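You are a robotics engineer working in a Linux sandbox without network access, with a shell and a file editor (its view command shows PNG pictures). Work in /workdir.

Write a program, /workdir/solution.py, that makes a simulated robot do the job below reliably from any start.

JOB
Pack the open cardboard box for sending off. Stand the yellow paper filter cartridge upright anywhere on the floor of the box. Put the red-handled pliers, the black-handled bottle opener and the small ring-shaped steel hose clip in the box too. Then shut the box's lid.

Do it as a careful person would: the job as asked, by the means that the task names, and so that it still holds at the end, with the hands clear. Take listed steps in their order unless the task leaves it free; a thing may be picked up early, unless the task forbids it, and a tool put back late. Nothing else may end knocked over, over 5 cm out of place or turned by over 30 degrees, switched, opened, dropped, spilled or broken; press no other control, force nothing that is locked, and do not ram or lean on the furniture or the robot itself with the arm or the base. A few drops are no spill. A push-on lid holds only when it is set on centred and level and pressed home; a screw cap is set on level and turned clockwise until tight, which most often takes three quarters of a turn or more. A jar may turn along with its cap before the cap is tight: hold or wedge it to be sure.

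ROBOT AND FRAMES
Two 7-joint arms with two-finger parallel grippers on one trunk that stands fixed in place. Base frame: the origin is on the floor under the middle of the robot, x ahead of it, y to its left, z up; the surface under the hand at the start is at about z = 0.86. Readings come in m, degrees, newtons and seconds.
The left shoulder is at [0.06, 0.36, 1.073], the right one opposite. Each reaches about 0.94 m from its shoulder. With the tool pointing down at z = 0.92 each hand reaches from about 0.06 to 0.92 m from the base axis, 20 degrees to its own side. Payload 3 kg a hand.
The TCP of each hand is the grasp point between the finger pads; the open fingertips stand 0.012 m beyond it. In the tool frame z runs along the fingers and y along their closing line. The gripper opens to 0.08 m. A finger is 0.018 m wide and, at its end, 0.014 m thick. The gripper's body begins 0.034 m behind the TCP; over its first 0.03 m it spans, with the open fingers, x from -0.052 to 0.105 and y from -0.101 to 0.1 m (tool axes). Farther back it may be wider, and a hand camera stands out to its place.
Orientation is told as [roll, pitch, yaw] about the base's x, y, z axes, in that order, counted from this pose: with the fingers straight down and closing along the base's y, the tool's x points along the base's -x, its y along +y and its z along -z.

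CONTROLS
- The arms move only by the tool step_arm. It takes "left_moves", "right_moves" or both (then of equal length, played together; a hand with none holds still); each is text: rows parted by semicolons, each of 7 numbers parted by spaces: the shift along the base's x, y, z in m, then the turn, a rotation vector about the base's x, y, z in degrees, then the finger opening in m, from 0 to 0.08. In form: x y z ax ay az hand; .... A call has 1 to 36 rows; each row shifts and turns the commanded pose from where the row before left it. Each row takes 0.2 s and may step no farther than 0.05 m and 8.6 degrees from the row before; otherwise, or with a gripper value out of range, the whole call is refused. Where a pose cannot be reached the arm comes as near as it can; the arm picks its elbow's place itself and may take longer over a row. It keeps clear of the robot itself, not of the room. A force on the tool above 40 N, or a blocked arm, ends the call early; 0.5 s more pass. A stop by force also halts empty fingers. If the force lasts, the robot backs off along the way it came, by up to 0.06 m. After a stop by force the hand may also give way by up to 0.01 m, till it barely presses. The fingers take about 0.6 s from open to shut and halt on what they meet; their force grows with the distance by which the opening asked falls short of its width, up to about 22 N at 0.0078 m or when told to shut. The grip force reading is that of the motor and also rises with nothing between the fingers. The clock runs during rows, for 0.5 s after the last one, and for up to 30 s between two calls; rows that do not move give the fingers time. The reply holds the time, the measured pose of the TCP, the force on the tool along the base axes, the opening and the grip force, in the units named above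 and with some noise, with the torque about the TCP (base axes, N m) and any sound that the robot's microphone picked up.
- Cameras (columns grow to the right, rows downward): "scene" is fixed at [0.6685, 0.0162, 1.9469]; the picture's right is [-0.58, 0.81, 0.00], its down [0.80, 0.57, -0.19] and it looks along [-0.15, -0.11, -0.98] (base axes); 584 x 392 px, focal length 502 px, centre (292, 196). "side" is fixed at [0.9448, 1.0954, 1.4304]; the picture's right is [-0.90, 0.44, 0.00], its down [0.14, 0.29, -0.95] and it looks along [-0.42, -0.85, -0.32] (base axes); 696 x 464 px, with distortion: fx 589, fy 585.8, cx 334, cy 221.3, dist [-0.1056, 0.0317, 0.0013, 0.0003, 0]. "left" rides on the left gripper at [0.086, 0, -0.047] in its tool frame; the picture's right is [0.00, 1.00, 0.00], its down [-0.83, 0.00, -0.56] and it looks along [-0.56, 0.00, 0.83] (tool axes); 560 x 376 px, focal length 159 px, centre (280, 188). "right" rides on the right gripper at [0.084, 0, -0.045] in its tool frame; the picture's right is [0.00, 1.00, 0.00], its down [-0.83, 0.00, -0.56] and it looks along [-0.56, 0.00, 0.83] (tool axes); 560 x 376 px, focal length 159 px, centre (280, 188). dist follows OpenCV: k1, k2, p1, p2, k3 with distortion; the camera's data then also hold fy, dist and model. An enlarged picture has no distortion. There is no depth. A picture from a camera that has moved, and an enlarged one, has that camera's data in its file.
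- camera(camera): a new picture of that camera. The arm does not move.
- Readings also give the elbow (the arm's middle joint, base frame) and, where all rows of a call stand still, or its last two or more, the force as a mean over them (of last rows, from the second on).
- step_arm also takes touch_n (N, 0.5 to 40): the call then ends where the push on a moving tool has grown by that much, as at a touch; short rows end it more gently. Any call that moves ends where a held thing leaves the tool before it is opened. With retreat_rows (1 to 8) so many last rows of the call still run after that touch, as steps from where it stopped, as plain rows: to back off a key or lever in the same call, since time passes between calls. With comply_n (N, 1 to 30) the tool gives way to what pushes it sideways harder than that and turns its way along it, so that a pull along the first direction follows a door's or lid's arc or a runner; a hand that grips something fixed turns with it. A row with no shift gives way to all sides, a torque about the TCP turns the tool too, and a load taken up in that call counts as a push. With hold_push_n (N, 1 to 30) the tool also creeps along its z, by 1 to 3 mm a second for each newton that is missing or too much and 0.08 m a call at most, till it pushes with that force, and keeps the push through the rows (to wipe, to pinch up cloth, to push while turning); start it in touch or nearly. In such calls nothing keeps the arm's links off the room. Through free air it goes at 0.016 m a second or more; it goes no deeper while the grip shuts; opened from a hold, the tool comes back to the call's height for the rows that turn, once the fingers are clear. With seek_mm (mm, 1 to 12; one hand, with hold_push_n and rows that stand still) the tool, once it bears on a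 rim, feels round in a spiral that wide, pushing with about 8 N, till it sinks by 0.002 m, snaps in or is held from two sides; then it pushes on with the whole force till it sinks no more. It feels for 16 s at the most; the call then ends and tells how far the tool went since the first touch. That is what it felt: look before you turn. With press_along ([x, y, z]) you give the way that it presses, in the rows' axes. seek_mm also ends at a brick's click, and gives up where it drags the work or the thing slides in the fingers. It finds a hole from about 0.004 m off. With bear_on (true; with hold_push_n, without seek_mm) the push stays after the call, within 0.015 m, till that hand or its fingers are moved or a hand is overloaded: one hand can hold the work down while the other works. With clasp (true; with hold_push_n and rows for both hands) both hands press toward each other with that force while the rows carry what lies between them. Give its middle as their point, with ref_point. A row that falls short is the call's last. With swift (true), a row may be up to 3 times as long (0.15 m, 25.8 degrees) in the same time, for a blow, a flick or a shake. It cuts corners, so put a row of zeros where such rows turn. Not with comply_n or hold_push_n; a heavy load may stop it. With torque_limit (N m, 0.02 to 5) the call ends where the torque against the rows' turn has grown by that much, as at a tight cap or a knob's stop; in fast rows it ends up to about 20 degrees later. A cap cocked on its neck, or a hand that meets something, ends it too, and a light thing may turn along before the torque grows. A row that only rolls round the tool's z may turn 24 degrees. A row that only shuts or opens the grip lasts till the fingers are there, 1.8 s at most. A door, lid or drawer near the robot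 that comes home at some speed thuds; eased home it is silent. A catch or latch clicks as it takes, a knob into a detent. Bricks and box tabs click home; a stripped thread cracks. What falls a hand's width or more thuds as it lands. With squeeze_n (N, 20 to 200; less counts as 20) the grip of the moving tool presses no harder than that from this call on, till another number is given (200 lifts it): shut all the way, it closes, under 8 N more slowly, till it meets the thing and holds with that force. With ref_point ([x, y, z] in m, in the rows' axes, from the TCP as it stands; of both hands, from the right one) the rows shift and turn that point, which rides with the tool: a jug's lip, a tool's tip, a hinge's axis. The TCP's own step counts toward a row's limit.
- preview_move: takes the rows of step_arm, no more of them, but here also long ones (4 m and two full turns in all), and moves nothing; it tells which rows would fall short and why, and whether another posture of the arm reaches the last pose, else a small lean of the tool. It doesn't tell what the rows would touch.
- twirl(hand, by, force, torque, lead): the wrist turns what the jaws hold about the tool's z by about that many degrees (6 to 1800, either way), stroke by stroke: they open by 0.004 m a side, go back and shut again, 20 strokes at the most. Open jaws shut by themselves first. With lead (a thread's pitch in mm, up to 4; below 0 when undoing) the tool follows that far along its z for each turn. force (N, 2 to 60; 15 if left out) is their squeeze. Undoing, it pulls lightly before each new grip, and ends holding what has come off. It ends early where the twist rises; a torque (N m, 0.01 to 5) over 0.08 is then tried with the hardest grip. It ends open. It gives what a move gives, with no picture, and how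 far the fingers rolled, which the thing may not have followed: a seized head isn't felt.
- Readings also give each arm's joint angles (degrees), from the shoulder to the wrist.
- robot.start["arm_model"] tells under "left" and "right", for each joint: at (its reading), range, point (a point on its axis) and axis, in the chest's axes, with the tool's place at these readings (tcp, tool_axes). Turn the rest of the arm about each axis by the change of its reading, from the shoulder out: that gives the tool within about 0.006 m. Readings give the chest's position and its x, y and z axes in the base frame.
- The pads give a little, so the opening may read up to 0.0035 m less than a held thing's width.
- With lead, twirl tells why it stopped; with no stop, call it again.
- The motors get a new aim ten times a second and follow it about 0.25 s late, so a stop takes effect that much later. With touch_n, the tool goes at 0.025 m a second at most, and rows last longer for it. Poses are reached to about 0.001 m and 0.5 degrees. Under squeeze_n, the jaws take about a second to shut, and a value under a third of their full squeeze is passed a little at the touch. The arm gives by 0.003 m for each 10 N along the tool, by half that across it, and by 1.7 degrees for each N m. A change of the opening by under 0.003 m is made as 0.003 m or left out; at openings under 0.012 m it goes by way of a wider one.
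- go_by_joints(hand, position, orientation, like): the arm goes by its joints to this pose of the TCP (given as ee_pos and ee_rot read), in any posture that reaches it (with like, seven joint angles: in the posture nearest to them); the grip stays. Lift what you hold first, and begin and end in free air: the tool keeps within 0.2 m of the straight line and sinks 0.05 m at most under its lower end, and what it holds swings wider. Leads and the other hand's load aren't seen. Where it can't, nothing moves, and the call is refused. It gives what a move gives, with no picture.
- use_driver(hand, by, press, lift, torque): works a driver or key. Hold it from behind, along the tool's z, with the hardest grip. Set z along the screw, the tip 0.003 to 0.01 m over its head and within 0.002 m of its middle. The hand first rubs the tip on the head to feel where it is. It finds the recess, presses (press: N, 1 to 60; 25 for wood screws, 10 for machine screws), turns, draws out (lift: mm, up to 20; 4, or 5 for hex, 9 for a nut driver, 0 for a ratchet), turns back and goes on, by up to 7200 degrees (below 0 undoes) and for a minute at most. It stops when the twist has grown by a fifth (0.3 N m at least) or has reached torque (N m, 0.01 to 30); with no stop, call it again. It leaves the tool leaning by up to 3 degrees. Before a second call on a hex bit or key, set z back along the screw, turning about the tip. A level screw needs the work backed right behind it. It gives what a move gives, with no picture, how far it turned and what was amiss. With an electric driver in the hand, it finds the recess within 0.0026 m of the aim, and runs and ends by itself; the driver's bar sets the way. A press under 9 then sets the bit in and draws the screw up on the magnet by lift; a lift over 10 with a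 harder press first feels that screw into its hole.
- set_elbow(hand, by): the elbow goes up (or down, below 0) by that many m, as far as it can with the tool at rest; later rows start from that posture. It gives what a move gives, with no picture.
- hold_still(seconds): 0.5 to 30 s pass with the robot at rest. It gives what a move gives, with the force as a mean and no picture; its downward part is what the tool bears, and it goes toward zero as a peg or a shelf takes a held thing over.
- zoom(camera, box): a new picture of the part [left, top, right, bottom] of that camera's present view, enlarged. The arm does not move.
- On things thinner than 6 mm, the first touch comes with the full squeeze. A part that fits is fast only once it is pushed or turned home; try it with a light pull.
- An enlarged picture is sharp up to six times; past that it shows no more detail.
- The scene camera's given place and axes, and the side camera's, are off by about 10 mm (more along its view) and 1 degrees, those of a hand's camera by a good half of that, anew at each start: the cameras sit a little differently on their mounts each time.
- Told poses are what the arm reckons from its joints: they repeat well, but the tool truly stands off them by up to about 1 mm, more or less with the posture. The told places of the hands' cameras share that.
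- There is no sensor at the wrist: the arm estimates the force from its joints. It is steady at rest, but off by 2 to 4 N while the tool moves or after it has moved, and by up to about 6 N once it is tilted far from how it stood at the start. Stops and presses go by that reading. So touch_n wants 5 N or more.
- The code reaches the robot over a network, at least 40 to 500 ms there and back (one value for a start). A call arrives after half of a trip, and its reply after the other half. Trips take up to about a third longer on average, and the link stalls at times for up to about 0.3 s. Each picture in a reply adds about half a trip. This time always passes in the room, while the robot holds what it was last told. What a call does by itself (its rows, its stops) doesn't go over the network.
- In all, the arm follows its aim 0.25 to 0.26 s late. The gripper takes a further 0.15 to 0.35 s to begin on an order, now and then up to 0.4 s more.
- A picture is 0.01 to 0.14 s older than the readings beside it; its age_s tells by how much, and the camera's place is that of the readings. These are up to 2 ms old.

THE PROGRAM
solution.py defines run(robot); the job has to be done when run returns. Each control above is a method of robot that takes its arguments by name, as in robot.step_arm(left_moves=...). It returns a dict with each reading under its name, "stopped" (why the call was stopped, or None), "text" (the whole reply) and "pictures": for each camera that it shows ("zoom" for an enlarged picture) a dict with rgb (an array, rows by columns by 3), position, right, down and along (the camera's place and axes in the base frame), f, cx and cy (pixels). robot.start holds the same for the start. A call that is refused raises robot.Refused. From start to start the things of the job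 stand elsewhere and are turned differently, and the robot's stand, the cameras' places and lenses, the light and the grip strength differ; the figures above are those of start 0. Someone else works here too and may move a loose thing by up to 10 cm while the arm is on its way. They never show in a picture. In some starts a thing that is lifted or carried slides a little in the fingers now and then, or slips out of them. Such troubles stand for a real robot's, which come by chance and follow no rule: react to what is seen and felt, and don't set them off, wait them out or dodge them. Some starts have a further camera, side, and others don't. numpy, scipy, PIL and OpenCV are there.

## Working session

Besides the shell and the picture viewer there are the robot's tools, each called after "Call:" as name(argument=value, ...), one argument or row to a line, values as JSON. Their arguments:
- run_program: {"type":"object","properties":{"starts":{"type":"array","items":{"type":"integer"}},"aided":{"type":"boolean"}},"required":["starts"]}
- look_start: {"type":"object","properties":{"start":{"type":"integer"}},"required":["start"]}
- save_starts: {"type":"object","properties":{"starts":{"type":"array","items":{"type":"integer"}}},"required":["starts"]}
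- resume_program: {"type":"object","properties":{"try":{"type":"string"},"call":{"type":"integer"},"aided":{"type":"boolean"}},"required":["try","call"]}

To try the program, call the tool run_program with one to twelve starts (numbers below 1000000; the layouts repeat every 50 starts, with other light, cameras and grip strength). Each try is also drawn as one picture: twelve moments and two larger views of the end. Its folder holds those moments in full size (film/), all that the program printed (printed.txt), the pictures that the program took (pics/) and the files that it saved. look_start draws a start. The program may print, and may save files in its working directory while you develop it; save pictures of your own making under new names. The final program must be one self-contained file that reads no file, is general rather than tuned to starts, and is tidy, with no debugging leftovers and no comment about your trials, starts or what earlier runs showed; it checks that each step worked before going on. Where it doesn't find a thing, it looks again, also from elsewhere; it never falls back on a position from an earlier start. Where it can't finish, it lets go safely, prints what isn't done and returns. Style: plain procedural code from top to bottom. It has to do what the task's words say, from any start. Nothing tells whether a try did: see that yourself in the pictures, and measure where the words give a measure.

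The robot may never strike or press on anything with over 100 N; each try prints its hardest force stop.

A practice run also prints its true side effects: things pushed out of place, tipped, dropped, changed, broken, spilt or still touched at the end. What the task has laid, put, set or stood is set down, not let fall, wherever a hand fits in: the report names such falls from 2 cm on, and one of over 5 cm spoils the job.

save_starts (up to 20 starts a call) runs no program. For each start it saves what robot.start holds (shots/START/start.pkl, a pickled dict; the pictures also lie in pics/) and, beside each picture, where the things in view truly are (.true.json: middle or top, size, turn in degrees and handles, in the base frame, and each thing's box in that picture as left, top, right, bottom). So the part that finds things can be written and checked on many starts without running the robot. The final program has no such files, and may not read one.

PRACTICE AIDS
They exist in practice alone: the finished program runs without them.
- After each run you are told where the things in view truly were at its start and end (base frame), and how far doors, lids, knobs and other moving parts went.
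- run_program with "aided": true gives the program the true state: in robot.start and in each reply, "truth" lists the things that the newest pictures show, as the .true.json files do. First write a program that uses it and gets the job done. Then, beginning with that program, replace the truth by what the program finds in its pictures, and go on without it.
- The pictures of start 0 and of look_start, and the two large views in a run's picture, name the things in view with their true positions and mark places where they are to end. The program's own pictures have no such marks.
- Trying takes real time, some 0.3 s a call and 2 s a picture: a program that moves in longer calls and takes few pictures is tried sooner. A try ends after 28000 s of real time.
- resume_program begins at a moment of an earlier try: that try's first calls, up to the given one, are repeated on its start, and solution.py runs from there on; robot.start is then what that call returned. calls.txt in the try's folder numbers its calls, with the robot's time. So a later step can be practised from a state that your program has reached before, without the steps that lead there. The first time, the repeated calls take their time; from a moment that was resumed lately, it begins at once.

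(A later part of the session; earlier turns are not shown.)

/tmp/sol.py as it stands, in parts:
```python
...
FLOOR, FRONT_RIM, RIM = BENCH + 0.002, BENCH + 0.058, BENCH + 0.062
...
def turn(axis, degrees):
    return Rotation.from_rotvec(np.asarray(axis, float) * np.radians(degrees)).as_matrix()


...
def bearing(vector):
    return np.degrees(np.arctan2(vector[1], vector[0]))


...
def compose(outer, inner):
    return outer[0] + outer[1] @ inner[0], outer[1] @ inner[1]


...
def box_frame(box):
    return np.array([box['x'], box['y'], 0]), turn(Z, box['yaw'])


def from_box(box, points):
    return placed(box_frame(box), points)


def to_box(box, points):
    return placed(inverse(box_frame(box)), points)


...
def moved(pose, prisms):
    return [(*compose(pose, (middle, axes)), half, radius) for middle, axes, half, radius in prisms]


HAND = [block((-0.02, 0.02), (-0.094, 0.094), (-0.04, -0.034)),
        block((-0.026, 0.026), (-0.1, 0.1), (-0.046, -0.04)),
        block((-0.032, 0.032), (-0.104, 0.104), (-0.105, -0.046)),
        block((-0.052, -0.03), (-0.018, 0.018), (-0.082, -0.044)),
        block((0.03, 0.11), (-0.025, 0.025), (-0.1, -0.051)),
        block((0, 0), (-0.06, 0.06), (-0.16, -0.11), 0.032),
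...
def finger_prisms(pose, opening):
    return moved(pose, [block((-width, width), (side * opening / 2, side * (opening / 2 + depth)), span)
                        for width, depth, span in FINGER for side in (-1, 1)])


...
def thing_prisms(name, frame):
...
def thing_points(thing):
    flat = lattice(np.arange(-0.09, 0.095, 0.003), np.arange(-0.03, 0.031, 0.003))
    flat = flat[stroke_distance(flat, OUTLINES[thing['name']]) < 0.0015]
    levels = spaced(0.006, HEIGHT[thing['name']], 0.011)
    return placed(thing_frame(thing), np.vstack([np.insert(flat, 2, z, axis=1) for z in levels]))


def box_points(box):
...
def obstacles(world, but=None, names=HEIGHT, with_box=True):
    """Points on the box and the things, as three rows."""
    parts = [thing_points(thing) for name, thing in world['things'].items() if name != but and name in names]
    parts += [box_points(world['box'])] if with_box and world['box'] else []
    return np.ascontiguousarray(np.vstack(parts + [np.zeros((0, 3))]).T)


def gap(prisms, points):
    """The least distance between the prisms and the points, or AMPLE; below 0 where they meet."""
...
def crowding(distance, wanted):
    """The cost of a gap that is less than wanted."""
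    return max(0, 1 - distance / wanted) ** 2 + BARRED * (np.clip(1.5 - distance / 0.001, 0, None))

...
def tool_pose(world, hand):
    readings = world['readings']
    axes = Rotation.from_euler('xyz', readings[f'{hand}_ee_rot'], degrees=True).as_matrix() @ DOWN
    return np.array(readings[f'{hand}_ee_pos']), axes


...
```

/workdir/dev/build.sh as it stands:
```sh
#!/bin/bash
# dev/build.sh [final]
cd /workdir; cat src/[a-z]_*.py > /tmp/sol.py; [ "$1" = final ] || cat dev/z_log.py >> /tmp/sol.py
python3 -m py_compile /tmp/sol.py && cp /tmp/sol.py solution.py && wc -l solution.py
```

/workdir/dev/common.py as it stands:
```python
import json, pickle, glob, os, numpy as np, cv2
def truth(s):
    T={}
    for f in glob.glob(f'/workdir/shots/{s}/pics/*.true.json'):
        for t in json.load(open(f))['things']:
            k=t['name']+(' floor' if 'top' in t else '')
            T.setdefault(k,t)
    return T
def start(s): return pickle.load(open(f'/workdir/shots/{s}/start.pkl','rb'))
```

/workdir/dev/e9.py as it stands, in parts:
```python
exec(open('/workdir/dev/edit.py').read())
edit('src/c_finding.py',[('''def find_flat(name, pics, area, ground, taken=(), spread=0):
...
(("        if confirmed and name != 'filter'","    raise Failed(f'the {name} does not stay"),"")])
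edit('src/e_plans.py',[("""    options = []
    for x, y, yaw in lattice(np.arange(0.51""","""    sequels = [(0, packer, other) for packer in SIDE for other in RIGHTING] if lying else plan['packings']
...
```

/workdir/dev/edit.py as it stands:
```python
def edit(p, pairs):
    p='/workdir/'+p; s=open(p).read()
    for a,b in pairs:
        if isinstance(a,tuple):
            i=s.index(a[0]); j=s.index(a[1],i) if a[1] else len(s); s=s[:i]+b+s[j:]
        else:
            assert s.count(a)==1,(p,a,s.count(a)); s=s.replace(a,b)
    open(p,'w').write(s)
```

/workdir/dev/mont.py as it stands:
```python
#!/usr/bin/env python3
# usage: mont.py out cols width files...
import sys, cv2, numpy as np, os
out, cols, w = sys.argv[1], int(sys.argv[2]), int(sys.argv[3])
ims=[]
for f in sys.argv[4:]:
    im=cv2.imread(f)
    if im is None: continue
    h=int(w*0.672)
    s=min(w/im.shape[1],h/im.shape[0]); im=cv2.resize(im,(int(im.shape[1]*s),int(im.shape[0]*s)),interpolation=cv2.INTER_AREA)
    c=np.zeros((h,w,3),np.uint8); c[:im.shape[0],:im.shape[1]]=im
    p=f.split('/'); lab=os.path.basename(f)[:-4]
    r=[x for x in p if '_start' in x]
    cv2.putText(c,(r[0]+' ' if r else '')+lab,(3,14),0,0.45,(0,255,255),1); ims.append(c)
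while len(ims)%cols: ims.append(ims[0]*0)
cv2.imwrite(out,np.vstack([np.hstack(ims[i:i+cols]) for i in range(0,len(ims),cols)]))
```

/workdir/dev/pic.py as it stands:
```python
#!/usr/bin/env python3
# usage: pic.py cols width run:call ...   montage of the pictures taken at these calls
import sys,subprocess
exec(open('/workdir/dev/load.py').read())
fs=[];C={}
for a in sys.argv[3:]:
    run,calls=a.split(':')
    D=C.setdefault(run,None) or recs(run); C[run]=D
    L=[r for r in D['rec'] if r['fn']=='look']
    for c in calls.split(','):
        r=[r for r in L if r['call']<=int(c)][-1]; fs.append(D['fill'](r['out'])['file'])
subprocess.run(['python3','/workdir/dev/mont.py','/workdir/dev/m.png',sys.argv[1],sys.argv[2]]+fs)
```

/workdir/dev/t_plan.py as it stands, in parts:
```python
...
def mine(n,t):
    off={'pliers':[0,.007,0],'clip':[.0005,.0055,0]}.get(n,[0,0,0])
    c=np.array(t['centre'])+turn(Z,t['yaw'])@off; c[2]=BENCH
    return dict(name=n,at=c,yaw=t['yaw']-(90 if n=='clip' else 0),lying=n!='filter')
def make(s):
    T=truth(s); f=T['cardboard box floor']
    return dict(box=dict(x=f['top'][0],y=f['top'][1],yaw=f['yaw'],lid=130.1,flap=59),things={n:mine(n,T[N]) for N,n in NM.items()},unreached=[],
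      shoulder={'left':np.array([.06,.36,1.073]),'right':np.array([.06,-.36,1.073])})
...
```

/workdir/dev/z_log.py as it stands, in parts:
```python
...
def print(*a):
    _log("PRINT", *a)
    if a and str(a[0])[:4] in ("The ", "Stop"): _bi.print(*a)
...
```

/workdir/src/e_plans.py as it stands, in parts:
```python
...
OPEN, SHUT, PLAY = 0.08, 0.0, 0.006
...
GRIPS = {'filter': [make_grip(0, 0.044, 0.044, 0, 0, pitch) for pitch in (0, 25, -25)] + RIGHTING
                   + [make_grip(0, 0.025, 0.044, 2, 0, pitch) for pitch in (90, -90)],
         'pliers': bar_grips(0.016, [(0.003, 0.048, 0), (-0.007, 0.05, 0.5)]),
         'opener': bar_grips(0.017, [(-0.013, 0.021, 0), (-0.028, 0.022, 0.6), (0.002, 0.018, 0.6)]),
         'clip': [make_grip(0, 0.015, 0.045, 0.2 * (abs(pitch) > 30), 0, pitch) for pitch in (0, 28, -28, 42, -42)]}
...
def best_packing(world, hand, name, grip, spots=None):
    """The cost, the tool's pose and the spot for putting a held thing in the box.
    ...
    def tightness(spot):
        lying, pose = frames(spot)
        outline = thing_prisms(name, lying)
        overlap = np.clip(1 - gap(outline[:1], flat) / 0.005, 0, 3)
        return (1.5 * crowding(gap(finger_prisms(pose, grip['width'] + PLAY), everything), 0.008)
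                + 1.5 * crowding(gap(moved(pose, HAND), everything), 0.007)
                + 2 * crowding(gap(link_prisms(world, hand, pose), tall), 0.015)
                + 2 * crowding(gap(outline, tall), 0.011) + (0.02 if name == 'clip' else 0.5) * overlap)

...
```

```bash
cd /workdir && sed -i 's/\[0,.007,0\]/[0,.008,0]/' dev/t_plan.py && cat > dev/t_gap.py <<'E'
import sys; sys.argv=sys.argv[:1]; __name__='x'
exec(open('/workdir/dev/t_plan.py').read())
W=make(0); W['side']=1
W['things']={'filter':dict(name='filter',at=from_box(W['box'],[.063,.022,FLOOR]),yaw=0,lying=False)}
for n in ('pliers','opener'):
  for g in GRIPS[n]:
    if not g['packs']: continue
    c,pose,spot=best_packing(W,'right',n,g)
    if pose is None: continue
    pts=box_points(W['box']); lb=to_box(W['box'],pts); front=pts[lb[:,1]<-.069].T; back=pts[lb[:,1]>.068].T
    lying=compose(box_frame(W['box']),(np.array([spot[0],spot[1],FLOOR]),turn(Z,spot[2]))); o=thing_prisms(n,lying)
    H=moved(pose,HAND)
    print(n,'%.2f'%c,np.array(spot)*[1e3,1e3,1,1e3,1],'hand front %.1f back %.1f'%(gap(H,front)*1e3,gap(H,back)*1e3),'thing front %.1f back %.1f filt %.1f all %.1f'%(gap(o,front)*1e3,gap(o,back)*1e3,gap(o,thing_points(W['things']['filter']).T)*1e3,gap(o,pts.T)*1e3),'fingers %.1f'%(gap(finger_prisms(pose,g['width']+PLAY),obstacles(W,n))*1e3))
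    keep=dict(name=n,at=lying[0],yaw=bearing(lying[1][:,0]),lying=True)
  W['things'][n]=keep
E
python3 dev/t_gap.py; (python3 dev/t_plan.py 0 1 2 3 4 5 6 7 8 9 10 11 12 13 14 > /tmp/a.txt & python3 dev/t_plan.py 15 16 17 18 19 20 21 22 23 24 25 26 27 28 29 > /tmp/b.txt; wait); cat /tmp/a.txt /tmp/b.txt
```

```text
pliers 1.16 [ -0.398  -7.602 -30.431  18.422   6.569] hand front 2.8 back 2.8 thing front 10.4 back 10.5 filt 20.2 all 10.4 fingers 6.0
pliers 1.05 [ -0.426  -7.64  -30.479  18.452   6.563] hand front 2.8 back 2.8 thing front 10.3 back 10.5 filt 20.3 all 10.3 fingers 5.9
opener 1.81 [-37.488 -21.95  -18.554  17.66    6.015] hand front 6.0 back 6.0 thing front 10.1 back 30.0 filt 30.0 all 10.1 fingers 7.5
opener 1.61 [-40.053 -23.62  -19.255  17.615   5.582] hand front 6.5 back 6.3 thing front 7.8 back 30.0 filt 30.0 all 7.8 fingers 6.3
0 +1 F r25 0.4+0.0| P l 0.0+1.1| O r 0.1+1.6| C r 0.9+0.6| 19s
1 +1 F r 0.0+0.3| via l 1.2 P r 0.1+1.0| O r 0.0+1.6| C r 0.0+0.5| 13s
2 +1 F r25 0.3+0.1| via l 1.4 P r 0.0+1.0| via l 1.6 O r 0.0+1.6| C r 0.2+0.9| 25s
3 +1 F r25 0.3+0.0| via l 1.1 P r 0.0+1.1| via l 1.7 O r 0.0+1.7| C r28* 0.4+1.2| 19s
4 -1 F r 0.0+0.3| P l 0.0+1.1| O l 0.0+1.8| C l 0.0+0.7| 20s
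5 +1 F r 0.0+0.3| via l 1.0 P r 0.0+1.0| O r 0.0+1.5| C r 1.2+0.5| 16s
6 +1 F r 0.0+0.3| via l 1.3 P r 0.0+1.0| via l 1.5 O r 0.0+1.5| C r 0.0+0.5| 17s
7 -1 F r 0.0+0.3| via l 1.2 P r 0.0+1.0| via l 1.8 O r 0.0+1.6| via l 0.5 C r 0.0+0.5| 22s
8 +1 F r25 0.3+0.0| P l 0.1+1.6| via l 2.0 O r 0.0+2.0| C r28* 1.2+0.9| 23s
9 -1 via l38* 0.8 F r25 0.3+0.1| via l 1.2 P r 0.1+1.0| via l 1.7 O r 0.0+1.5| via l28* 3.0 C r 0.0+2.5| 33s
10 +1 F l 0.0+0.3| P l 0.0+1.1| O l 0.0+1.9| C l 0.0+1.4| 21s
11 -1 F r 0.0+0.3| P l 0.0+1.1| O l 0.0+1.9| C l28* 0.7+0.9| 20s
12 +1 F r25 0.3+0.1| P l 0.1+2.2| via l28* 2.3 O r 0.1+1.6| via l28* 6.0 C r 0.2+5.2| 34s
13 +1 F r25 0.4+0.3| P r 0.0+2.3| via l 1.9 O r 0.0+1.8| C r28* 0.5+5.8| 21s
14 +1 F r25 0.3+0.0| via l 1.1 P r 0.0+1.1| O r 0.4+1.6| C r 0.0+0.6| 17s
15 +1 F l25 0.3+0.1| P l 0.2+2.0| via l 1.9 O r 0.0+1.5| C r 0.1+1.2| 22s
16 +1 F r 0.0+0.3| via l 1.2 P r 0.0+1.0| via l 1.7 O r 0.0+1.5| C r 1.2+0.5| 16s
17 -1 F r25 0.3+0.0| P r 0.0+2.7| via l 2.1 O r 0.0+1.9| C r 0.0+2.5| 21s
18 -1 F r25 0.8+0.1| P l 0.0+1.2| O l 0.0+2.0| via l28* 1.3 C r 0.0+0.8| 32s
19 -1 F r25 0.3+0.0| via l 1.1 P r 0.0+1.1| O l 0.4+2.2| C l 0.0+2.5| 25s
20 -1 F r 0.0+0.3| P l 0.1+1.9| O l 0.2+1.9| C r 0.0+0.5| 19s
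21 -1 F r25 0.4+0.0| P l 0.0+1.1| O l 0.0+1.6| C l 0.0+0.5| 22s
22 +1 F r25 0.7+0.1| P r 0.1+1.2| via l 1.5 O r 0.0+1.5| C r 0.0+1.7| 20s
23 +1 F r25 0.3+0.0| P r 0.0+1.1| via l 1.7 O r 0.0+1.7| C r28* 0.4+1.2| 21s
24 -1 F r 0.0+0.3| P r 0.0+1.0| O l 0.0+1.8| C r 0.0+0.5| 17s
25 -1 F r25 0.4+0.0| P l 0.0+1.2| O l 0.0+1.6| C l 0.0+0.8| 19s
26 +1 F r25 0.3+0.0| via l 1.1 P r 0.0+1.1| via l 1.7 O r 0.0+1.7| C r28* 0.7+1.2| 19s
27 -1 F r25 0.3+0.1| P r 0.1+1.0| via l 1.6 O r 0.0+1.5| C r 0.0+1.3| 18s
28 +1 F r25 0.3+0.0| via l 1.1 P r 0.0+1.0| O r 0.0+1.7| C r28* 0.4+0.5| 21s
29 -1 F r 0.0+0.3| via l 1.4 P r 0.0+1.4| O r 0.2+1.6| C r 0.0+0.5| 17s
```

```bash
cd /workdir && python3 - <<'E'
exec(open('/workdir/dev/edit.py').read())
edit('src/e_plans.py',[("+ 1.5 * crowding(gap(moved(pose, HAND), everything), 0.007)","+ 2.5 * crowding(gap(moved(pose, HAND), everything), 0.006)"),
("2 * crowding(gap(outline, tall), 0.011)","2 * crowding(gap(outline, tall), 0.009 if name == 'pliers' else 0.012)")])
E
python3 dev/t_gap.py && dev/build.sh
```

```text
pliers 1.23 [ -1.16   -8.744 -30.858  18.878   6.361] hand front 3.7 back 3.7 thing front 8.8 back 11.2 filt 21.4 all 8.8 fingers 5.0
pliers 1.12 [ -0.811  -9.144 -30.596  18.539   6.231] hand front 3.5 back 3.5 thing front 8.7 back 11.9 filt 21.2 all 8.7 fingers 4.7
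opener 1.80 [-36.728 -21.463 -18.355  17.582   6.119] hand front 5.8 back 5.8 thing front 10.8 back 30.0 filt 30.0 all 10.8 fingers 7.7
opener 1.57 [-37.482 -22.068 -18.455  17.595   6.024] hand front 6.0 back 6.1 thing front 10.1 back 30.0 filt 30.0 all 10.1 fingers 7.3
1665 solution.py
```

Call:
run_program(
  starts=[0,3,5,8,9,4],
  aided=true,
)

```text
start 0: the program ran to its end; ended at 443 s after 274 calls; force stops 0; side effects: none; picture: runs/013_start0/film.png
truly, at the start (base frame, m): new filter element middle [0.644, 0.205, 0.885], turned 33.0 degrees; cardboard box top [0.551, -0.223, 0.862], turned -143.0 degrees; pliers middle [0.481, 0.268, 0.868], turned -67.0 degrees; bottle opener middle [0.522, 0.124, 0.872], turned -12.0 degrees; hose clip middle [0.473, -0.053, 0.866], turned -69.0 degrees; cardboard box lid middle [0.621, -0.316, 0.977], turned to 130.1 degrees (shut 0.0, open 170.0); cardboard box tuck flap middle [0.646, -0.345, 1.048], turned to 59.0 degrees (shut 0.0, open 100.0); cardboard box middle [0.551, -0.223, 0.891], turned -143.0 degrees; cardboard box front flap middle [0.507, -0.165, 0.89], turned to 0.0 degrees (shut 0.0, open 88.0); bit rail middle [0.87, -0.285, 0.866], turned -98.0 degrees; bit ratchet middle [0.789, -0.135, 0.867], turned -6.0 degrees; bit ratchet drive socket middle [0.835, -0.14, 0.878], turned to 0.0 degrees (shut 0.0, open 360.0); microfibre cloth middle [0.77, -0.56, 0.866], its own corners [[0.658, -0.482, 0.863], [0.684, -0.655, 0.863], [0.881, -0.638, 0.864], [0.856, -0.453, 0.863]], 95% lying open; breaker bar middle [0.725, 0.096, 0.867], turned 89.0 degrees; breaker bar head middle [0.726, 0.162, 0.866], turned to -0.0 degrees (shut 0.0, open 90.0); long extension bar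 middle [0.735, 0.104, 0.866], turned -174.0 degrees
truly, at the end (base frame, m): new filter element middle [0.515, -0.284, 0.887], turned -87.0 degrees; pliers middle [0.545, -0.212, 0.87], turned -174.0 degrees; bottle opener middle [0.564, -0.176, 0.876], turned -161.0 degrees; hose clip middle [0.576, -0.22, 0.882], turned -110.0 degrees; cardboard box lid middle [0.552, -0.225, 0.924], turned to -0.0 degrees (shut 0.0, open 170.0)
truly, parts that move: cardboard box lid turns from 0 (shut) to 170 (open) degrees: 130.1 at the start, -0 to 130.4 on the way, -0 at the end; cardboard box tuck flap turns from 0 (shut) to 100 (open) degrees: 59 at the start, 59 to 100 on the way, 100 at the end; cardboard box front flap turns from 0 (shut) to 88 (open) degrees: 0 at the start, 0 to 0 on the way, -0 at the end; bit ratchet drive socket turns from 0 (shut) to 360 (open) degrees: 0 at the start, 0 to 0 on the way, 0 at the end; breaker bar head turns from 0 (shut) to 90 (open) degrees: -0 at the start, -0 to -0 on the way, -0 at the end; ratchet drive square turns from 0 (shut) to 360 (open) degrees: -0 at the start, -0 to -0 on the way, -0 at the end; ratchet reversing dial turns from -25 (shut) to 25 (open) degrees: 25 at the start, 25 to 25 on the way, 25 at the end
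The box is packed and shut.

start 3: the program ran to its end; ended at 473 s after 270 calls; force stops 0; side effects: none; picture: runs/013_start3/film.png
truly, at the start (base frame, m): new filter element middle [0.526, 0.067, 0.885], turned -114.0 degrees; cardboard box top [0.527, -0.339, 0.862], turned 149.0 degrees; pliers middle [0.544, 0.389, 0.868], turned 75.0 degrees; bottle opener middle [0.628, 0.289, 0.872], turned -85.0 degrees; hose clip middle [0.619, 0.151, 0.866], turned 108.0 degrees; cardboard box lid middle [0.468, -0.439, 0.977], turned to 130.1 degrees (shut 0.0, open 170.0); cardboard box tuck flap middle [0.45, -0.473, 1.048], turned to 59.0 degrees (shut 0.0, open 100.0); cardboard box middle [0.527, -0.339, 0.891], turned 149.0 degrees; cardboard box front flap middle [0.564, -0.276, 0.89], turned to 0.0 degrees (shut 0.0, open 88.0)
truly, at the end (base frame, m): new filter element middle [0.57, -0.393, 0.887], turned -122.0 degrees; cardboard box top [0.527, -0.34, 0.862], turned 150.0 degrees; pliers middle [0.531, -0.34, 0.87], turned 2.0 degrees; bottle opener middle [0.505, -0.295, 0.876], turned -9.0 degrees; hose clip middle [0.502, -0.361, 0.879], turned -40.0 degrees; cardboard box lid middle [0.526, -0.341, 0.924], turned to -0.0 degrees (shut 0.0, open 170.0)
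truly, parts that move: cardboard box lid turns from 0 (shut) to 170 (open) degrees: 130.1 at the start, -0 to 131.2 on the way, -0 at the end; cardboard box tuck flap turns from 0 (shut) to 100 (open) degrees: 59 at the start, 59 to 100 on the way, 100 at the end; cardboard box front flap turns from 0 (shut) to 88 (open) degrees: 0 at the start, 0 to 0 on the way, 0 at the end; breaker bar head turns from 0 (shut) to 90 (open) degrees: -0 at the start, -0 to -0 on the way, -0 at the end; ratchet drive square turns from 0 (shut) to 360 (open) degrees: -0 at the start, -0 to -0 on the way, -0 at the end; bit ratchet drive socket turns from 0 (shut) to 360 (open) degrees: 0 at the start, 0 to 0 on the way, 0 at the end
The box is packed and shut.

start 5: the program ran to its end; ended at 397 s after 236 calls; force stops 0; side effects: none; picture: runs/013_start5/film.png
truly, at the start (base frame, m): new filter element middle [0.459, -0.083, 0.885], turned 56.0 degrees; cardboard box top [0.593, -0.3, 0.862], turned -104.0 degrees; pliers middle [0.542, 0.471, 0.868], turned -35.0 degrees; bottle opener middle [0.529, 0.088, 0.872], turned -79.0 degrees; hose clip middle [0.668, -0.104, 0.866], turned 73.0 degrees; cardboard box lid middle [0.706, -0.328, 0.977], turned to 130.1 degrees (shut 0.0, open 170.0); cardboard box tuck flap middle [0.744, -0.336, 1.048], turned to 59.0 degrees (shut 0.0, open 100.0); cardboard box front flap middle [0.522, -0.282, 0.89], turned to 0.0 degrees (shut 0.0, open 88.0); cardboard box middle [0.593, -0.3, 0.891], turned -104.0 degrees; breaker bar middle [0.775, 0.096, 0.867], turned 89.0 degrees; long extension bar middle [0.785, 0.104, 0.866], turned -174.0 degrees; short extension bar middle [0.793, 0.043, 0.867],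 turned 4.0 degrees; ratchet reversing dial middle [0.811, 0.074, 0.875], turned to 25.0 degrees (shut -25.0, open 25.0); ratchet middle [0.804, 0.12, 0.871], turned -89.0 degrees; breaker bar head middle [0.776, 0.162, 0.866], turned to -0.0 degrees (shut 0.0, open 90.0); medium extension bar middle [0.795, 0.125, 0.866], turned 163.0 degrees
truly, at the end (base frame, m): new filter element middle [0.601, -0.363, 0.887], turned -33.0 degrees; cardboard box top [0.593, -0.3, 0.862], turned -104.0 degrees; pliers middle [0.585, -0.287, 0.87], turned -135.0 degrees; bottle opener middle [0.563, -0.248, 0.872], turned -114.0 degrees; hose clip middle [0.623, -0.278, 0.88], turned -171.0 degrees; cardboard box lid middle [0.595, -0.301, 0.924], turned to 0.0 degrees (shut 0.0, open 170.0)
truly, parts that move: cardboard box lid turns from 0 (shut) to 170 (open) degrees: 130.1 at the start, -0 to 130.3 on the way, 0 at the end; cardboard box tuck flap turns from 0 (shut) to 100 (open) degrees: 59 at the start, 59 to 100 on the way, 100 at the end; cardboard box front flap turns from 0 (shut) to 88 (open) degrees: 0 at the start, 0 to 0 on the way, -0 at the end; ratchet reversing dial turns from -25 (shut) to 25 (open) degrees: 25 at the start, 25 to 25 on the way, 25 at the end; breaker bar head turns from 0 (shut) to 90 (open) degrees: -0 at the start, -0 to -0 on the way, -0 at the end; ratchet drive square turns from 0 (shut) to 360 (open) degrees: -0 at the start, -0 to -0 on the way, -0 at the end; bit ratchet drive socket turns from 0 (shut) to 360 (open) degrees: 0 at the start, 0 to 0 on the way, 0 at the end
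The box is packed and shut.

start 8: the program ran to its end; ended at 776 s after 416 calls; force stops 0; side effects: none; picture: runs/013_start8/film.png
truly, at the start (base frame, m): new filter element middle [0.505, 0.221, 0.885], turned 32.0 degrees; cardboard box top [0.568, -0.17, 0.862], turned 113.0 degrees; pliers middle [0.612, 0.441, 0.868], turned 64.0 degrees; bottle opener middle [0.665, 0.225, 0.872], turned -19.0 degrees; hose clip middle [0.594, 0.123, 0.866], turned -1.0 degrees; cardboard box lid middle [0.461, -0.216, 0.977], turned to 130.1 degrees (shut 0.0, open 170.0); cardboard box tuck flap middle [0.426, -0.233, 1.048], turned to 59.0 degrees (shut 0.0, open 100.0); cardboard box front flap middle [0.635, -0.141, 0.89], turned to 0.0 degrees (shut 0.0, open 88.0); cardboard box middle [0.568, -0.17, 0.891], turned 113.0 degrees
truly, at the end (base frame, m): new filter element middle [0.523, -0.121, 0.887], turned -119.0 degrees; cardboard box top [0.568, -0.17, 0.862], turned 113.0 degrees; pliers middle [0.583, -0.164, 0.87], turned 82.0 degrees; bottle opener middle [0.612, -0.195, 0.875], turned 90.0 degrees; hose clip middle [0.58, -0.177, 0.885], turned 110.0 degrees; cardboard box lid middle [0.566, -0.171, 0.924], turned to -0.0 degrees (shut 0.0, open 170.0)
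truly, parts that move: cardboard box lid turns from 0 (shut) to 170 (open) degrees: 130.1 at the start, -0 to 130.2 on the way, -0 at the end; cardboard box tuck flap turns from 0 (shut) to 100 (open) degrees: 59 at the start, 59 to 100 on the way, 100 at the end; cardboard box front flap turns from 0 (shut) to 88 (open) degrees: 0 at the start, 0 to 0 on the way, -0 at the end; ratchet drive square turns from 0 (shut) to 360 (open) degrees: -0 at the start, -0 to -0 on the way, -0 at the end; breaker bar head turns from 0 (shut) to 90 (open) degrees: -0 at the start, -0 to -0 on the way, -0 at the end; bit ratchet drive socket turns from 0 (shut) to 360 (open) degrees: 0 at the start, 0 to 0 on the way, 0 at the end; ratchet reversing dial turns from -25 (shut) to 25 (open) degrees: 25 at the start, 25 to 25 on the way, 25 at the end
The box is packed and shut.

start 9: the program ran to its end; ended at 853 s after 585 calls; force stops 0; side effects: hose clip on the floor; picture: runs/013_start9/film.png
truly, at the start (base frame, m): new filter element middle [0.704, -0.096, 0.885], turned -176.0 degrees; cardboard box top [0.596, -0.276, 0.862], turned 15.0 degrees; pliers middle [0.65, 0.399, 0.868], turned 100.0 degrees; bottle opener middle [0.708, 0.133, 0.872], turned 169.0 degrees; hose clip middle [0.551, -0.118, 0.866], turned -7.0 degrees; cardboard box lid middle [0.567, -0.163, 0.977], turned to 130.1 degrees (shut 0.0, open 170.0); cardboard box tuck flap middle [0.555, -0.126, 1.048], turned to 59.0 degrees (shut 0.0, open 100.0); cardboard box front flap middle [0.614, -0.347, 0.89], turned to 0.0 degrees (shut 0.0, open 88.0); cardboard box middle [0.596, -0.276, 0.891], turned 15.0 degrees; breaker bar head middle [0.826, 0.112, 0.866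], turned to -0.0 degrees (shut 0.0, open 90.0)
truly, at the end (base frame, m): new filter element middle [0.529, -0.268, 0.887], turned 52.0 degrees; cardboard box top [0.596, -0.276, 0.862], turned 14.0 degrees; pliers middle [0.593, -0.277, 0.87], turned -132.0 degrees; bottle opener middle [0.647, -0.288, 0.876], turned -145.0 degrees; hose clip middle [-0.125, 0.539, 0.006], turned 174.0 degrees; cardboard box lid middle [0.567, -0.163, 0.977], turned to 130.6 degrees (shut 0.0, open 170.0)
truly, parts that move: cardboard box lid turns from 0 (shut) to 170 (open) degrees: 130.1 at the start, 130.1 to 130.6 on the way, 130.6 at the end; cardboard box tuck flap turns from 0 (shut) to 100 (open) degrees: 59 at the start, 59 to 59 on the way, 59 at the end; cardboard box front flap turns from 0 (shut) to 88 (open) degrees: 0 at the start, 0 to 0 on the way, -0 at the end; breaker bar head turns from 0 (shut) to 90 (open) degrees: -0 at the start, -0 to -0 on the way, -0 at the end; ratchet drive square turns from 0 (shut) to 360 (open) degrees: -0 at the start, -0 to -0 on the way, -0 at the end; ratchet reversing dial turns from -25 (shut) to 25 (open) degrees: 25 at the start, 25 to 25 on the way, 25 at the end; bit ratchet drive socket turns from 0 (shut) to 360 (open) degrees: 0 at the start, 0 to 0 on the way, 0 at the end
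Stopped: the clip was not found. Not packed: clip. The lid is not shut.

start 4: the program ran to its end; ended at 359 s after 240 calls; force stops 0; side effects: none; picture: runs/013_start4/film.png
truly, at the start (base frame, m): new filter element middle [0.435, 0.015, 0.885], turned 86.0 degrees; cardboard box top [0.539, -0.181, 0.862], turned -73.0 degrees; pliers middle [0.418, 0.304, 0.868], turned 75.0 degrees; bottle opener middle [0.594, 0.439, 0.872], turned 72.0 degrees; hose clip middle [0.633, 0.196, 0.866], turned -66.0 degrees; cardboard box lid middle [0.65, -0.146, 0.977], turned to 130.1 degrees (shut 0.0, open 170.0); cardboard box tuck flap middle [0.686, -0.133, 1.048], turned to 59.0 degrees (shut 0.0, open 100.0); cardboard box front flap middle [0.469, -0.203, 0.89], turned to 0.0 degrees (shut 0.0, open 88.0); cardboard box middle [0.539, -0.181, 0.891], turned -73.0 degrees; breaker bar head middle [0.726, 0.211, 0.866], turned to -0.0 degrees (shut 0.0, open 90.0); breaker bar middle [0.725, 0.146, 0.867], turned 89.0 degrees; long extension bar middle [0.735, 0.154, 0.866], turned -174.0 degrees; medium extension bar middle [0.745, 0.175, 0.866], turned 163.0 degrees; ratchet middle [0.754, 0.169, 0.871], turned -89.0 degrees; socket tin middle [0.748, 0.15, 0.869], turned -90.0 degrees; ratchet reversing dial middle [0.761, 0.124, 0.875], turned to 25.0 degrees (shut -25.0, open 25.0)
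truly, at the end (base frame, m): new filter element middle [0.541, -0.116, 0.887], turned 14.0 degrees; cardboard box top [0.539, -0.181, 0.862], turned -73.0 degrees; pliers middle [0.535, -0.18, 0.87], turned 139.0 degrees; bottle opener middle [0.523, -0.227, 0.878], turned 130.0 degrees; hose clip middle [0.546, -0.193, 0.883], turned -38.0 degrees; cardboard box lid middle [0.541, -0.181, 0.924], turned to -0.0 degrees (shut 0.0, open 170.0)
truly, parts that move: cardboard box lid turns from 0 (shut) to 170 (open) degrees: 130.1 at the start, -0 to 130.2 on the way, -0 at the end; cardboard box tuck flap turns from 0 (shut) to 100 (open) degrees: 59 at the start, 59 to 100 on the way, 100 at the end; cardboard box front flap turns from 0 (shut) to 88 (open) degrees: 0 at the start, 0 to 0 on the way, -0 at the end; breaker bar head turns from 0 (shut) to 90 (open) degrees: -0 at the start, -0 to -0 on the way, -0 at the end; ratchet reversing dial turns from -25 (shut) to 25 (open) degrees: 25 at the start, 25 to 25 on the way, 25 at the end; ratchet drive square turns from 0 (shut) to 360 (open) degrees: -0 at the start, -0 to -0 on the way, -0 at the end; bit ratchet drive socket turns from 0 (shut) to 360 (open) degrees: 0 at the start, 0 to 0 on the way, 0 at the end
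The box is packed and shut.
```

```bash
cd /workdir && cat > dev/brief.sh <<'E'
#!/bin/bash
# events only
for r in "$@"; do echo "== $r"; grep -v "refine_box\|mounting_error\|in_box\|elbow\|push_along\|^\[4[0-9] \|STOPPED.*as much\|heard" runs/$r/log.txt | sed 's/stopped in row //; s/; the commanded.*//; s/ lid 13.*//; s/ direct / /' | cut -c1-125; done
E
chmod +x dev/brief.sh; dev/brief.sh 013_start9 | head -90; grep -c elbow runs/013_start*/log.txt; grep elbow runs/013_start4/log.txt | head
```

```text
== 013_start9
[67 114s] on_bench filter 0.95 err [ 0.6 -1.4] 0 tilt 0
[67 114s] approach filter left False cost 2.4 lean 38 open 0.078
[78 129s] STOPPED 5 (left hand): the held thing left the tool
[78 129s]   held filter off [ -2   9 -26] yaw -0 tilt 0 op 0.0 z 0.925
[78 129s] PRINT the filter slipped out of the fingers
[85 141s] on_bench filter 0.80 err [0.7 2.4] -0 tilt 0
[90 150s] on_bench filter 0.77 err [-0.1  1.2] -0 tilt 0
[90 150s] approach filter right True cost 0.4 lean 25 open 0.078
[107 176s] release f[-63  23  25]/38/t0
[125 200s] on_bench pliers 0.91 err [ 0.8 -0.3] -0 tilt 1
[125 200s] approach pliers left False cost 2.6 lean 0 open 0.080
[130 207s] STOPPED 4 (left hand): the held thing left the tool
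[130 207s]   held pliers off [ -1  -2 -54] yaw -2 tilt 1 op 0.0156 z 0.930
[130 207s] PRINT the pliers slipped out of the fingers
[135 213s] on_bench pliers 0.84 err [-0.7 -0.5] -0 tilt 1
[148 230s] on_bench pliers 0.91 err [ 0.6 -0.5] 0 tilt 1
[148 230s] approach pliers left False cost 2.6 lean 0 open 0.080
[164 253s] release f[-63  23  25]/38/t0
[171 269s] on_bench pliers 0.93 err [-0.5  1.2] -0 tilt 1
[171 269s] approach pliers right True cost 1.1 lean 0 open 0.080
[181 285s]   held pliers off [-1  0  0] yaw 1 tilt 7 op 0.0483 z 0.966
[183 288s]   held pliers off [0 1 0] yaw 1 tilt 7 op 0.0483 z 0.909
[185 291s]   held pliers off [0 0 0] yaw 1 tilt 7 op 0.0483 z 0.897
[188 294s] release f[-63  24  25]/38/t0 p[ 1 -7  8]/-146/t1
[205 316s] on_bench opener 0.70 err [-1.4 -1.1] -2 tilt 0
[205 316s] approach opener left False cost 3.1 lean 0 open 0.055
[221 337s] release f[-63  24  25]/38/t0 p[ 1 -7  8]/-146/t1
[228 353s] on_bench opener 0.80 err [-1.7 -0.4] -1 tilt 0
[228 353s] approach opener right True cost 1.6 lean 0 open 0.055
[235 366s]   held opener off [-7  0  0] yaw 0 tilt 5 op 0.0185 z 0.997
[235 366s] PRINT the opener slid in the fingers
[237 371s]   held opener off [-7  0  0] yaw 1 tilt 1 op 0.0185 z 0.947
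[239 373s]   held opener off [-6  0  0] yaw 1 tilt 0 op 0.0185 z 0.947
[241 376s]   held opener off [-7  0 -1] yaw 0 tilt 0 op 0.0185 z 0.889
[243 378s]   held opener off [-7  0  0] yaw 1 tilt 0 op 0.0185 z 0.877
[246 381s] release f[-63  24  25]/38/t0 p[ 1 -7  8]/-146/t1
[251 386s] on_bench opener 0.82 err [-2.  -0.2] -2 tilt 0
[251 386s] approach opener right True cost 1.6 lean 0 open 0.055
[263 405s]   held opener off [-6  0 -1] yaw 1 tilt 5 op 0.0187 z 0.908
[265 407s]   held opener off [-6  0  0] yaw 1 tilt 5 op 0.0187 z 0.897
[268 411s] release f[-63  24  25]/38/t0 p[ 1 -7  8]/-146/t1 o[ 47 -24  14]/-159/t20
[286 438s] on_bench clip 0.46 err [-0.7  2.2] -22 tilt 0
[293 451s] on_bench clip 0.00 err [ -49.6 -163.6] -70 tilt 0
[315 474s] on_bench clip 0.82 err [-1.5 -0.3] 12 tilt 0
[328 494s] on_bench clip 0.44 err [-0.8  1.9] -22 tilt 0
[328 494s] approach clip left False cost 3.1 lean 28 open 0.079
[335 506s] STOPPED 7 (left hand): the held thing left the tool
[335 506s]   held clip off [-27 -88 -85] yaw 0 tilt 72 op 0.0 z 0.980
[335 506s] PRINT the clip slipped out of the fingers
[338 509s] on_bench clip 0.17 err [ 576.2 -664.3] -84 tilt 0
[459 671s] PRINT the clip was not found
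[464 683s] on_bench clip 0.21 err [ 621.3 -650.6] 131 tilt 0
[583 844s] PRINT the clip was not found
[583 844s] PRINT Stopped: the clip was not found. Not packed: clip. The lid is not shut.
[585 852s] END f[-63  24  25]/38/t0 p[ 1 -7  8]/-146/t1 o[ 47 -24  14]/-159/t20
runs/013_start0/log.txt:3
runs/013_start3/log.txt:2
runs/013_start4/log.txt:6
runs/013_start5/log.txt:0
runs/013_start8/log.txt:16
runs/013_start9/log.txt:17
[3 4s] elbow right [-0.0372, -0.379, 1.3839] [-0.0179, -0.3351, 1.3891] 
[105 152s] elbow left [-0.04, 0.389, 1.3831] [-0.027, 0.3551, 1.388] 
[135 202s] elbow left [-0.0471, 0.402, 1.3789] [-0.0381, 0.3759, 1.384] 
[174 261s] elbow left [-0.0451, 0.402, 1.379] [-0.037, 0.376, 1.385] 
[180 269s] elbow right [-0.012, -0.3081, 1.3872] [-0.0052, -0.339, 1.3922] 
[240 359s] elbow right [-0.0381, -0.377, 1.3839] [-0.018, -0.3339, 1.3891] 
```

```bash
cd /workdir && dev/brief.sh 013_start{0,8,5} | grep -v release
```

```text
== 013_start0
[57 92s] on_bench none
[66 107s] on_bench filter 0.79 err [ 1.5 -0.1] -0 tilt 0
[75 128s] on_bench filter 0.77 err [-1.1 -0.1] -0 tilt 0
[75 128s] approach filter right True cost 0.4 lean 25 open 0.078
[87 145s]   held filter off [-4  0 -2] yaw -0 tilt 4 op 0.043 z 0.920
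[103 167s] on_bench pliers 0.92 err [0.8 0.2] 0 tilt 1
[103 167s] approach pliers left True cost 1.2 lean 0 open 0.080
[110 179s]   held pliers off [ 0  0 -1] yaw 1 tilt 7 op 0.0483 z 0.996
[113 181s]   held pliers off [ 0  0 -1] yaw 0 tilt 7 op 0.0483 z 0.968
[115 184s]   held pliers off [ 0  0 -1] yaw 0 tilt 7 op 0.0483 z 0.909
[132 215s] on_bench opener 0.47 err [-5.  -7.5] 11 tilt 0
[137 219s] on_bench opener 0.67 err [-2.6 -2.5] 3 tilt 0
[142 227s] on_bench opener 0.43 err [-5.6 -6.9] 10 tilt 0
[142 227s] approach opener left True cost 1.5 lean 0 open 0.055
[149 235s] STOPPED 4 (left hand): the held thing left the tool
[149 235s]   held opener off [   3   27 -103] yaw 18 tilt 2 op 0.0 z 0.981
[149 235s] PRINT the opener slipped out of the fingers
[152 238s] on_bench opener 0.71 err [-2.3 -4.3] 5 tilt 0
[157 246s] on_bench opener 0.37 err [-4.1 -9.2] 12 tilt 0
[162 250s] on_bench opener 0.71 err [-2.3 -1.6] 2 tilt 0
[167 258s] on_bench opener 0.37 err [-4.3 -7.7] 10 tilt 0
[167 258s] approach opener left True cost 1.5 lean 0 open 0.055
[197 311s] on_bench clip 0.86 err [-0.4 -0.4] 2 tilt 0
[197 311s] approach clip left True cost 0.9 lean 28 open 0.079
[272 439s] PRINT The box is packed and shut.
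[274 443s] END f[65 27 25]/56/t0 p[ 2 -6  8]/-31/t1 o[-39 -30  14]/-18/t38 c[-24  18  20]/-57/t2 lid -0.0 flap 100.0 front -0
== 013_start8
[57 122s] on_bench none
[65 139s] on_bench filter 0.80 err [1.2 1. ] -0 tilt 0
[73 159s] on_bench none
[73 159s] approach filter right True cost 0.4 lean 25 open 0.078
[101 209s] on_bench pliers 0.90 err [ 0.9 -0.7] 0 tilt 1
[101 209s] approach pliers left True cost 1.9 lean 0 open 0.080
[108 224s]   held pliers off [ 0  0 -1] yaw -1 tilt 7 op 0.0484 z 0.998
[111 227s]   held pliers off [ 1  0 -1] yaw -1 tilt 7 op 0.0484 z 0.967
[113 231s]   held pliers off [ 1  0 -1] yaw -1 tilt 7 op 0.0484 z 0.908
[115 234s]   held pliers off [0 1 0] yaw -1 tilt 7 op 0.0484 z 0.896
[138 276s] on_bench opener 0.43 err [-6.9 -6.6] 11 tilt 0
[143 282s] on_bench opener 0.71 err [-3.3 -3. ] 3 tilt 0
[155 299s] on_bench opener 0.43 err [-6.9 -8.1] 12 tilt 0
[155 299s] approach opener left False cost 3.1 lean 0 open 0.055
[180 345s] on_bench opener 0.41 err [-9.7  8.9] -11 tilt 18
[188 361s] on_bench opener 0.66 err [-3.   2.3] 2 tilt 18
[197 381s] on_bench opener 0.38 err [-9.8  8.4] -11 tilt 18
[197 381s] approach opener right True cost 1.6 lean 0 open 0.055
[222 427s] on_bench clip 0.73 err [-1.3 -2.3] -3 tilt 0
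[222 427s] approach clip right True cost 0.9 lean 0 open 0.079
[236 454s]   held clip off [3 0 1] yaw -0 tilt 8 op 0.0412 z 0.894
[245 471s] on_bench clip 0.00 err [10.5  4.5] 6 tilt 12
[362 662s] PRINT the clip went into the box and is nowhere on the bench, so it must lie covered
[414 771s] PRINT The box is packed and shut.
[416 776s] END f[63 22 25]/128/t0 p[ 4 -9  8]/-31/t1 o[-40 -31  13]/-23/t36 c[-10  -3  23]/-93/t12 lid -0.0 flap 100.0 front 
== 013_start5
[57 102s] on_bench filter 0.95 err [-1.2  0.3] -0 tilt 0
[57 102s] approach filter right True cost 0.3 lean 0 open 0.078
[91 151s] on_bench pliers 0.90 err [ 1.7 -0.4] 0 tilt 1
[91 151s] approach pliers left False cost 2.6 lean 0 open 0.080
[114 191s] on_bench pliers 0.89 err [-1.9 -2.9] 0 tilt 1
[114 191s] approach pliers right True cost 1.1 lean 0 open 0.080
[139 228s] on_bench opener 0.70 err [-1.7 -1.8] -0 tilt 0
[139 228s] approach opener right True cost 1.5 lean 0 open 0.055
[164 267s] on_bench clip 0.77 err [-0.8 -1.6] 7 tilt 0
[164 267s] approach clip right True cost 1.7 lean 28 open 0.079
[169 276s]   held clip off [-4  5  1] yaw -0 tilt 2 op 0.0482 z 0.944
[171 282s]   held clip off [-5  4  1] yaw -0 tilt 2 op 0.0482 z 0.999
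[174 285s]   held clip off [-5  4  1] yaw -0 tilt 1 op 0.0482 z 0.968
[176 288s]   held clip off [-6  5  1] yaw -0 tilt 1 op 0.0482 z 0.911
[178 290s]   held clip off [-6  5  2] yaw -0 tilt 2 op 0.0482 z 0.897
[234 392s] PRINT The box is packed and shut.
[236 397s] END f[59 23 25]/71/t0 p[-7 -4  8]/-31/t1 o[-43 -42  10]/-10/t157 c[-23  25  18]/-157/t30 lid 0.0 flap 100.0 front 
```

```bash
cd /workdir && python3 - <<'E'
exec(open('/workdir/dev/load.py').read())
np.set_printoptions(precision=3)
D=pickle.load(open('/workdir/runs/013_start9/rec.pkl','rb'))
for c,r in D['track']:
    if 327<c<339:
        P,R=tool_pose(dict(readings=r),'left')
        print(c,r['time_s'],P,'x',R[:,0],'y',R[:,1],r['left_opening'],r['left_grasp_force'],[(t['centre'],t['yaw'],t['tilt']) for t in r.get('truth',[]) if 'clip' in t['name']])
import glob,json,collections
H=collections.defaultdict(list)
for f in glob.glob('/workdir/shots/*/**/*.true.json',recursive=True):
    J=json.load(open(f)); J=J if isinstance(J,list) else J.get('things',J)
    for t in J:
        if 'centre' in t and 'size' in t: H[t['name']].append((t.get('foot_top_z',[0,t['centre'][2]+t['size'][2]/2])[1],*t['centre'][:2]))
for n,v in H.items():
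    v=np.array(v)
    if v[:,0].max()>.885: print(n,'top %.3f'%v[:,0].max(),'x',v[:,1].min(),v[:,1].max(),'y',v[:,2].min(),v[:,2].max())
E
python3 dev/pic.py 3 600 013_start9:286,328 013_start0:132 013_start8:57,73,180,242,245,248; grep -A3 "^\[23[0-9] \|^\[24[0-9] " runs/013_start8/log.txt | cut -c1-150 | tail -12
```

```text
330 497.9 [ 0.55  -0.112  0.878] x [-0.08   0.881 -0.466] y [0.996 0.092 0.003] 0.0799 0.0 [([0.551, -0.118, 0.866], -7.0, 0)]
331 499.5 [ 0.55  -0.112  0.878] x [-0.08   0.88  -0.468] y [0.996 0.092 0.003] 0.0401 23.9 [([0.55, -0.118, 0.866], -6.0, 0)]
333 501.5 [ 0.548 -0.078  0.944] x [-0.08   0.881 -0.466] y [0.996 0.093 0.005] 0.0401 24.1 [([0.548, -0.084, 0.932], -6.0, 0)]
335 506.3 [0.56  0.052 0.98 ] x [-0.277  0.843 -0.46 ] y [0.949 0.315 0.005] 0.0 14.6 [([0.47, 0.056, 0.883], 167.0, 72)]
337 509.2 [0.508 0.086 1.131] x [-0.853  0.522 -0.002] y [ 0.522  0.853 -0.   ] 0.0801 0.1 [([-0.125, 0.539, 0.006], 174.0, 0)]
new filter element top 0.910 x 0.416 0.704 y -0.098 0.268
cardboard box top 0.923 x 0.502 0.692 y -0.38 -0.067
ratchet top 0.887 x 0.754 0.804 y 0.069 0.17
[239 458s] release f[63 22 25]/128/t0 p[ 4 -9  8]/-31/t1 o[-40 -30  13]/-23/t36 c[-10  -3  23]/-93/t12 lid 130.2 flap 59.0 front 0.0
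[242 466s] refine_box box 0.965 lid 129.3 flap 58 err [1.1 0.4] 0.1 true lid 130.2 flap 59.0 front 0.0 at 0.568 -0.17 113.0
[242 466s] in_box filter 0.99 err [-0.8  2.5] 0 tilt 0
[242 466s] in_box pliers 0.83 err [-0.5  1. ] -0 tilt 1
[242 466s] in_box opener 0.66 err [-2.7  3.4] 5 tilt 36
[242 466s] in_box clip 0.28 err [-4.3 20.5] -20 tilt 12
[245 471s] on_bench clip 0.00 err [10.5  4.5] 6 tilt 12
[248 475s] refine_box box 0.961 lid 129.3 flap 58 err [1.  0.1] 0.1 true lid 130.2 flap 59.0 front 0.0 at 0.568 -0.17 113.0
[248 475s] in_box clip 0.32 err [-5.5 19.7] -20 tilt 12
[251 480s] refine_box box 0.972 lid 129.3 flap 58 err [1.1 0.9] 0.3 true lid 130.2 flap 59.0 front 0.0 at 0.568 -0.17 113.0
[251 480s] in_box clip 0.44 err [-4.7 21. ] -20 tilt 12
[293 547s] elbow right [0.1881, -0.3819, 1.3729] [0.1759, -0.3613, 1.378] 
```

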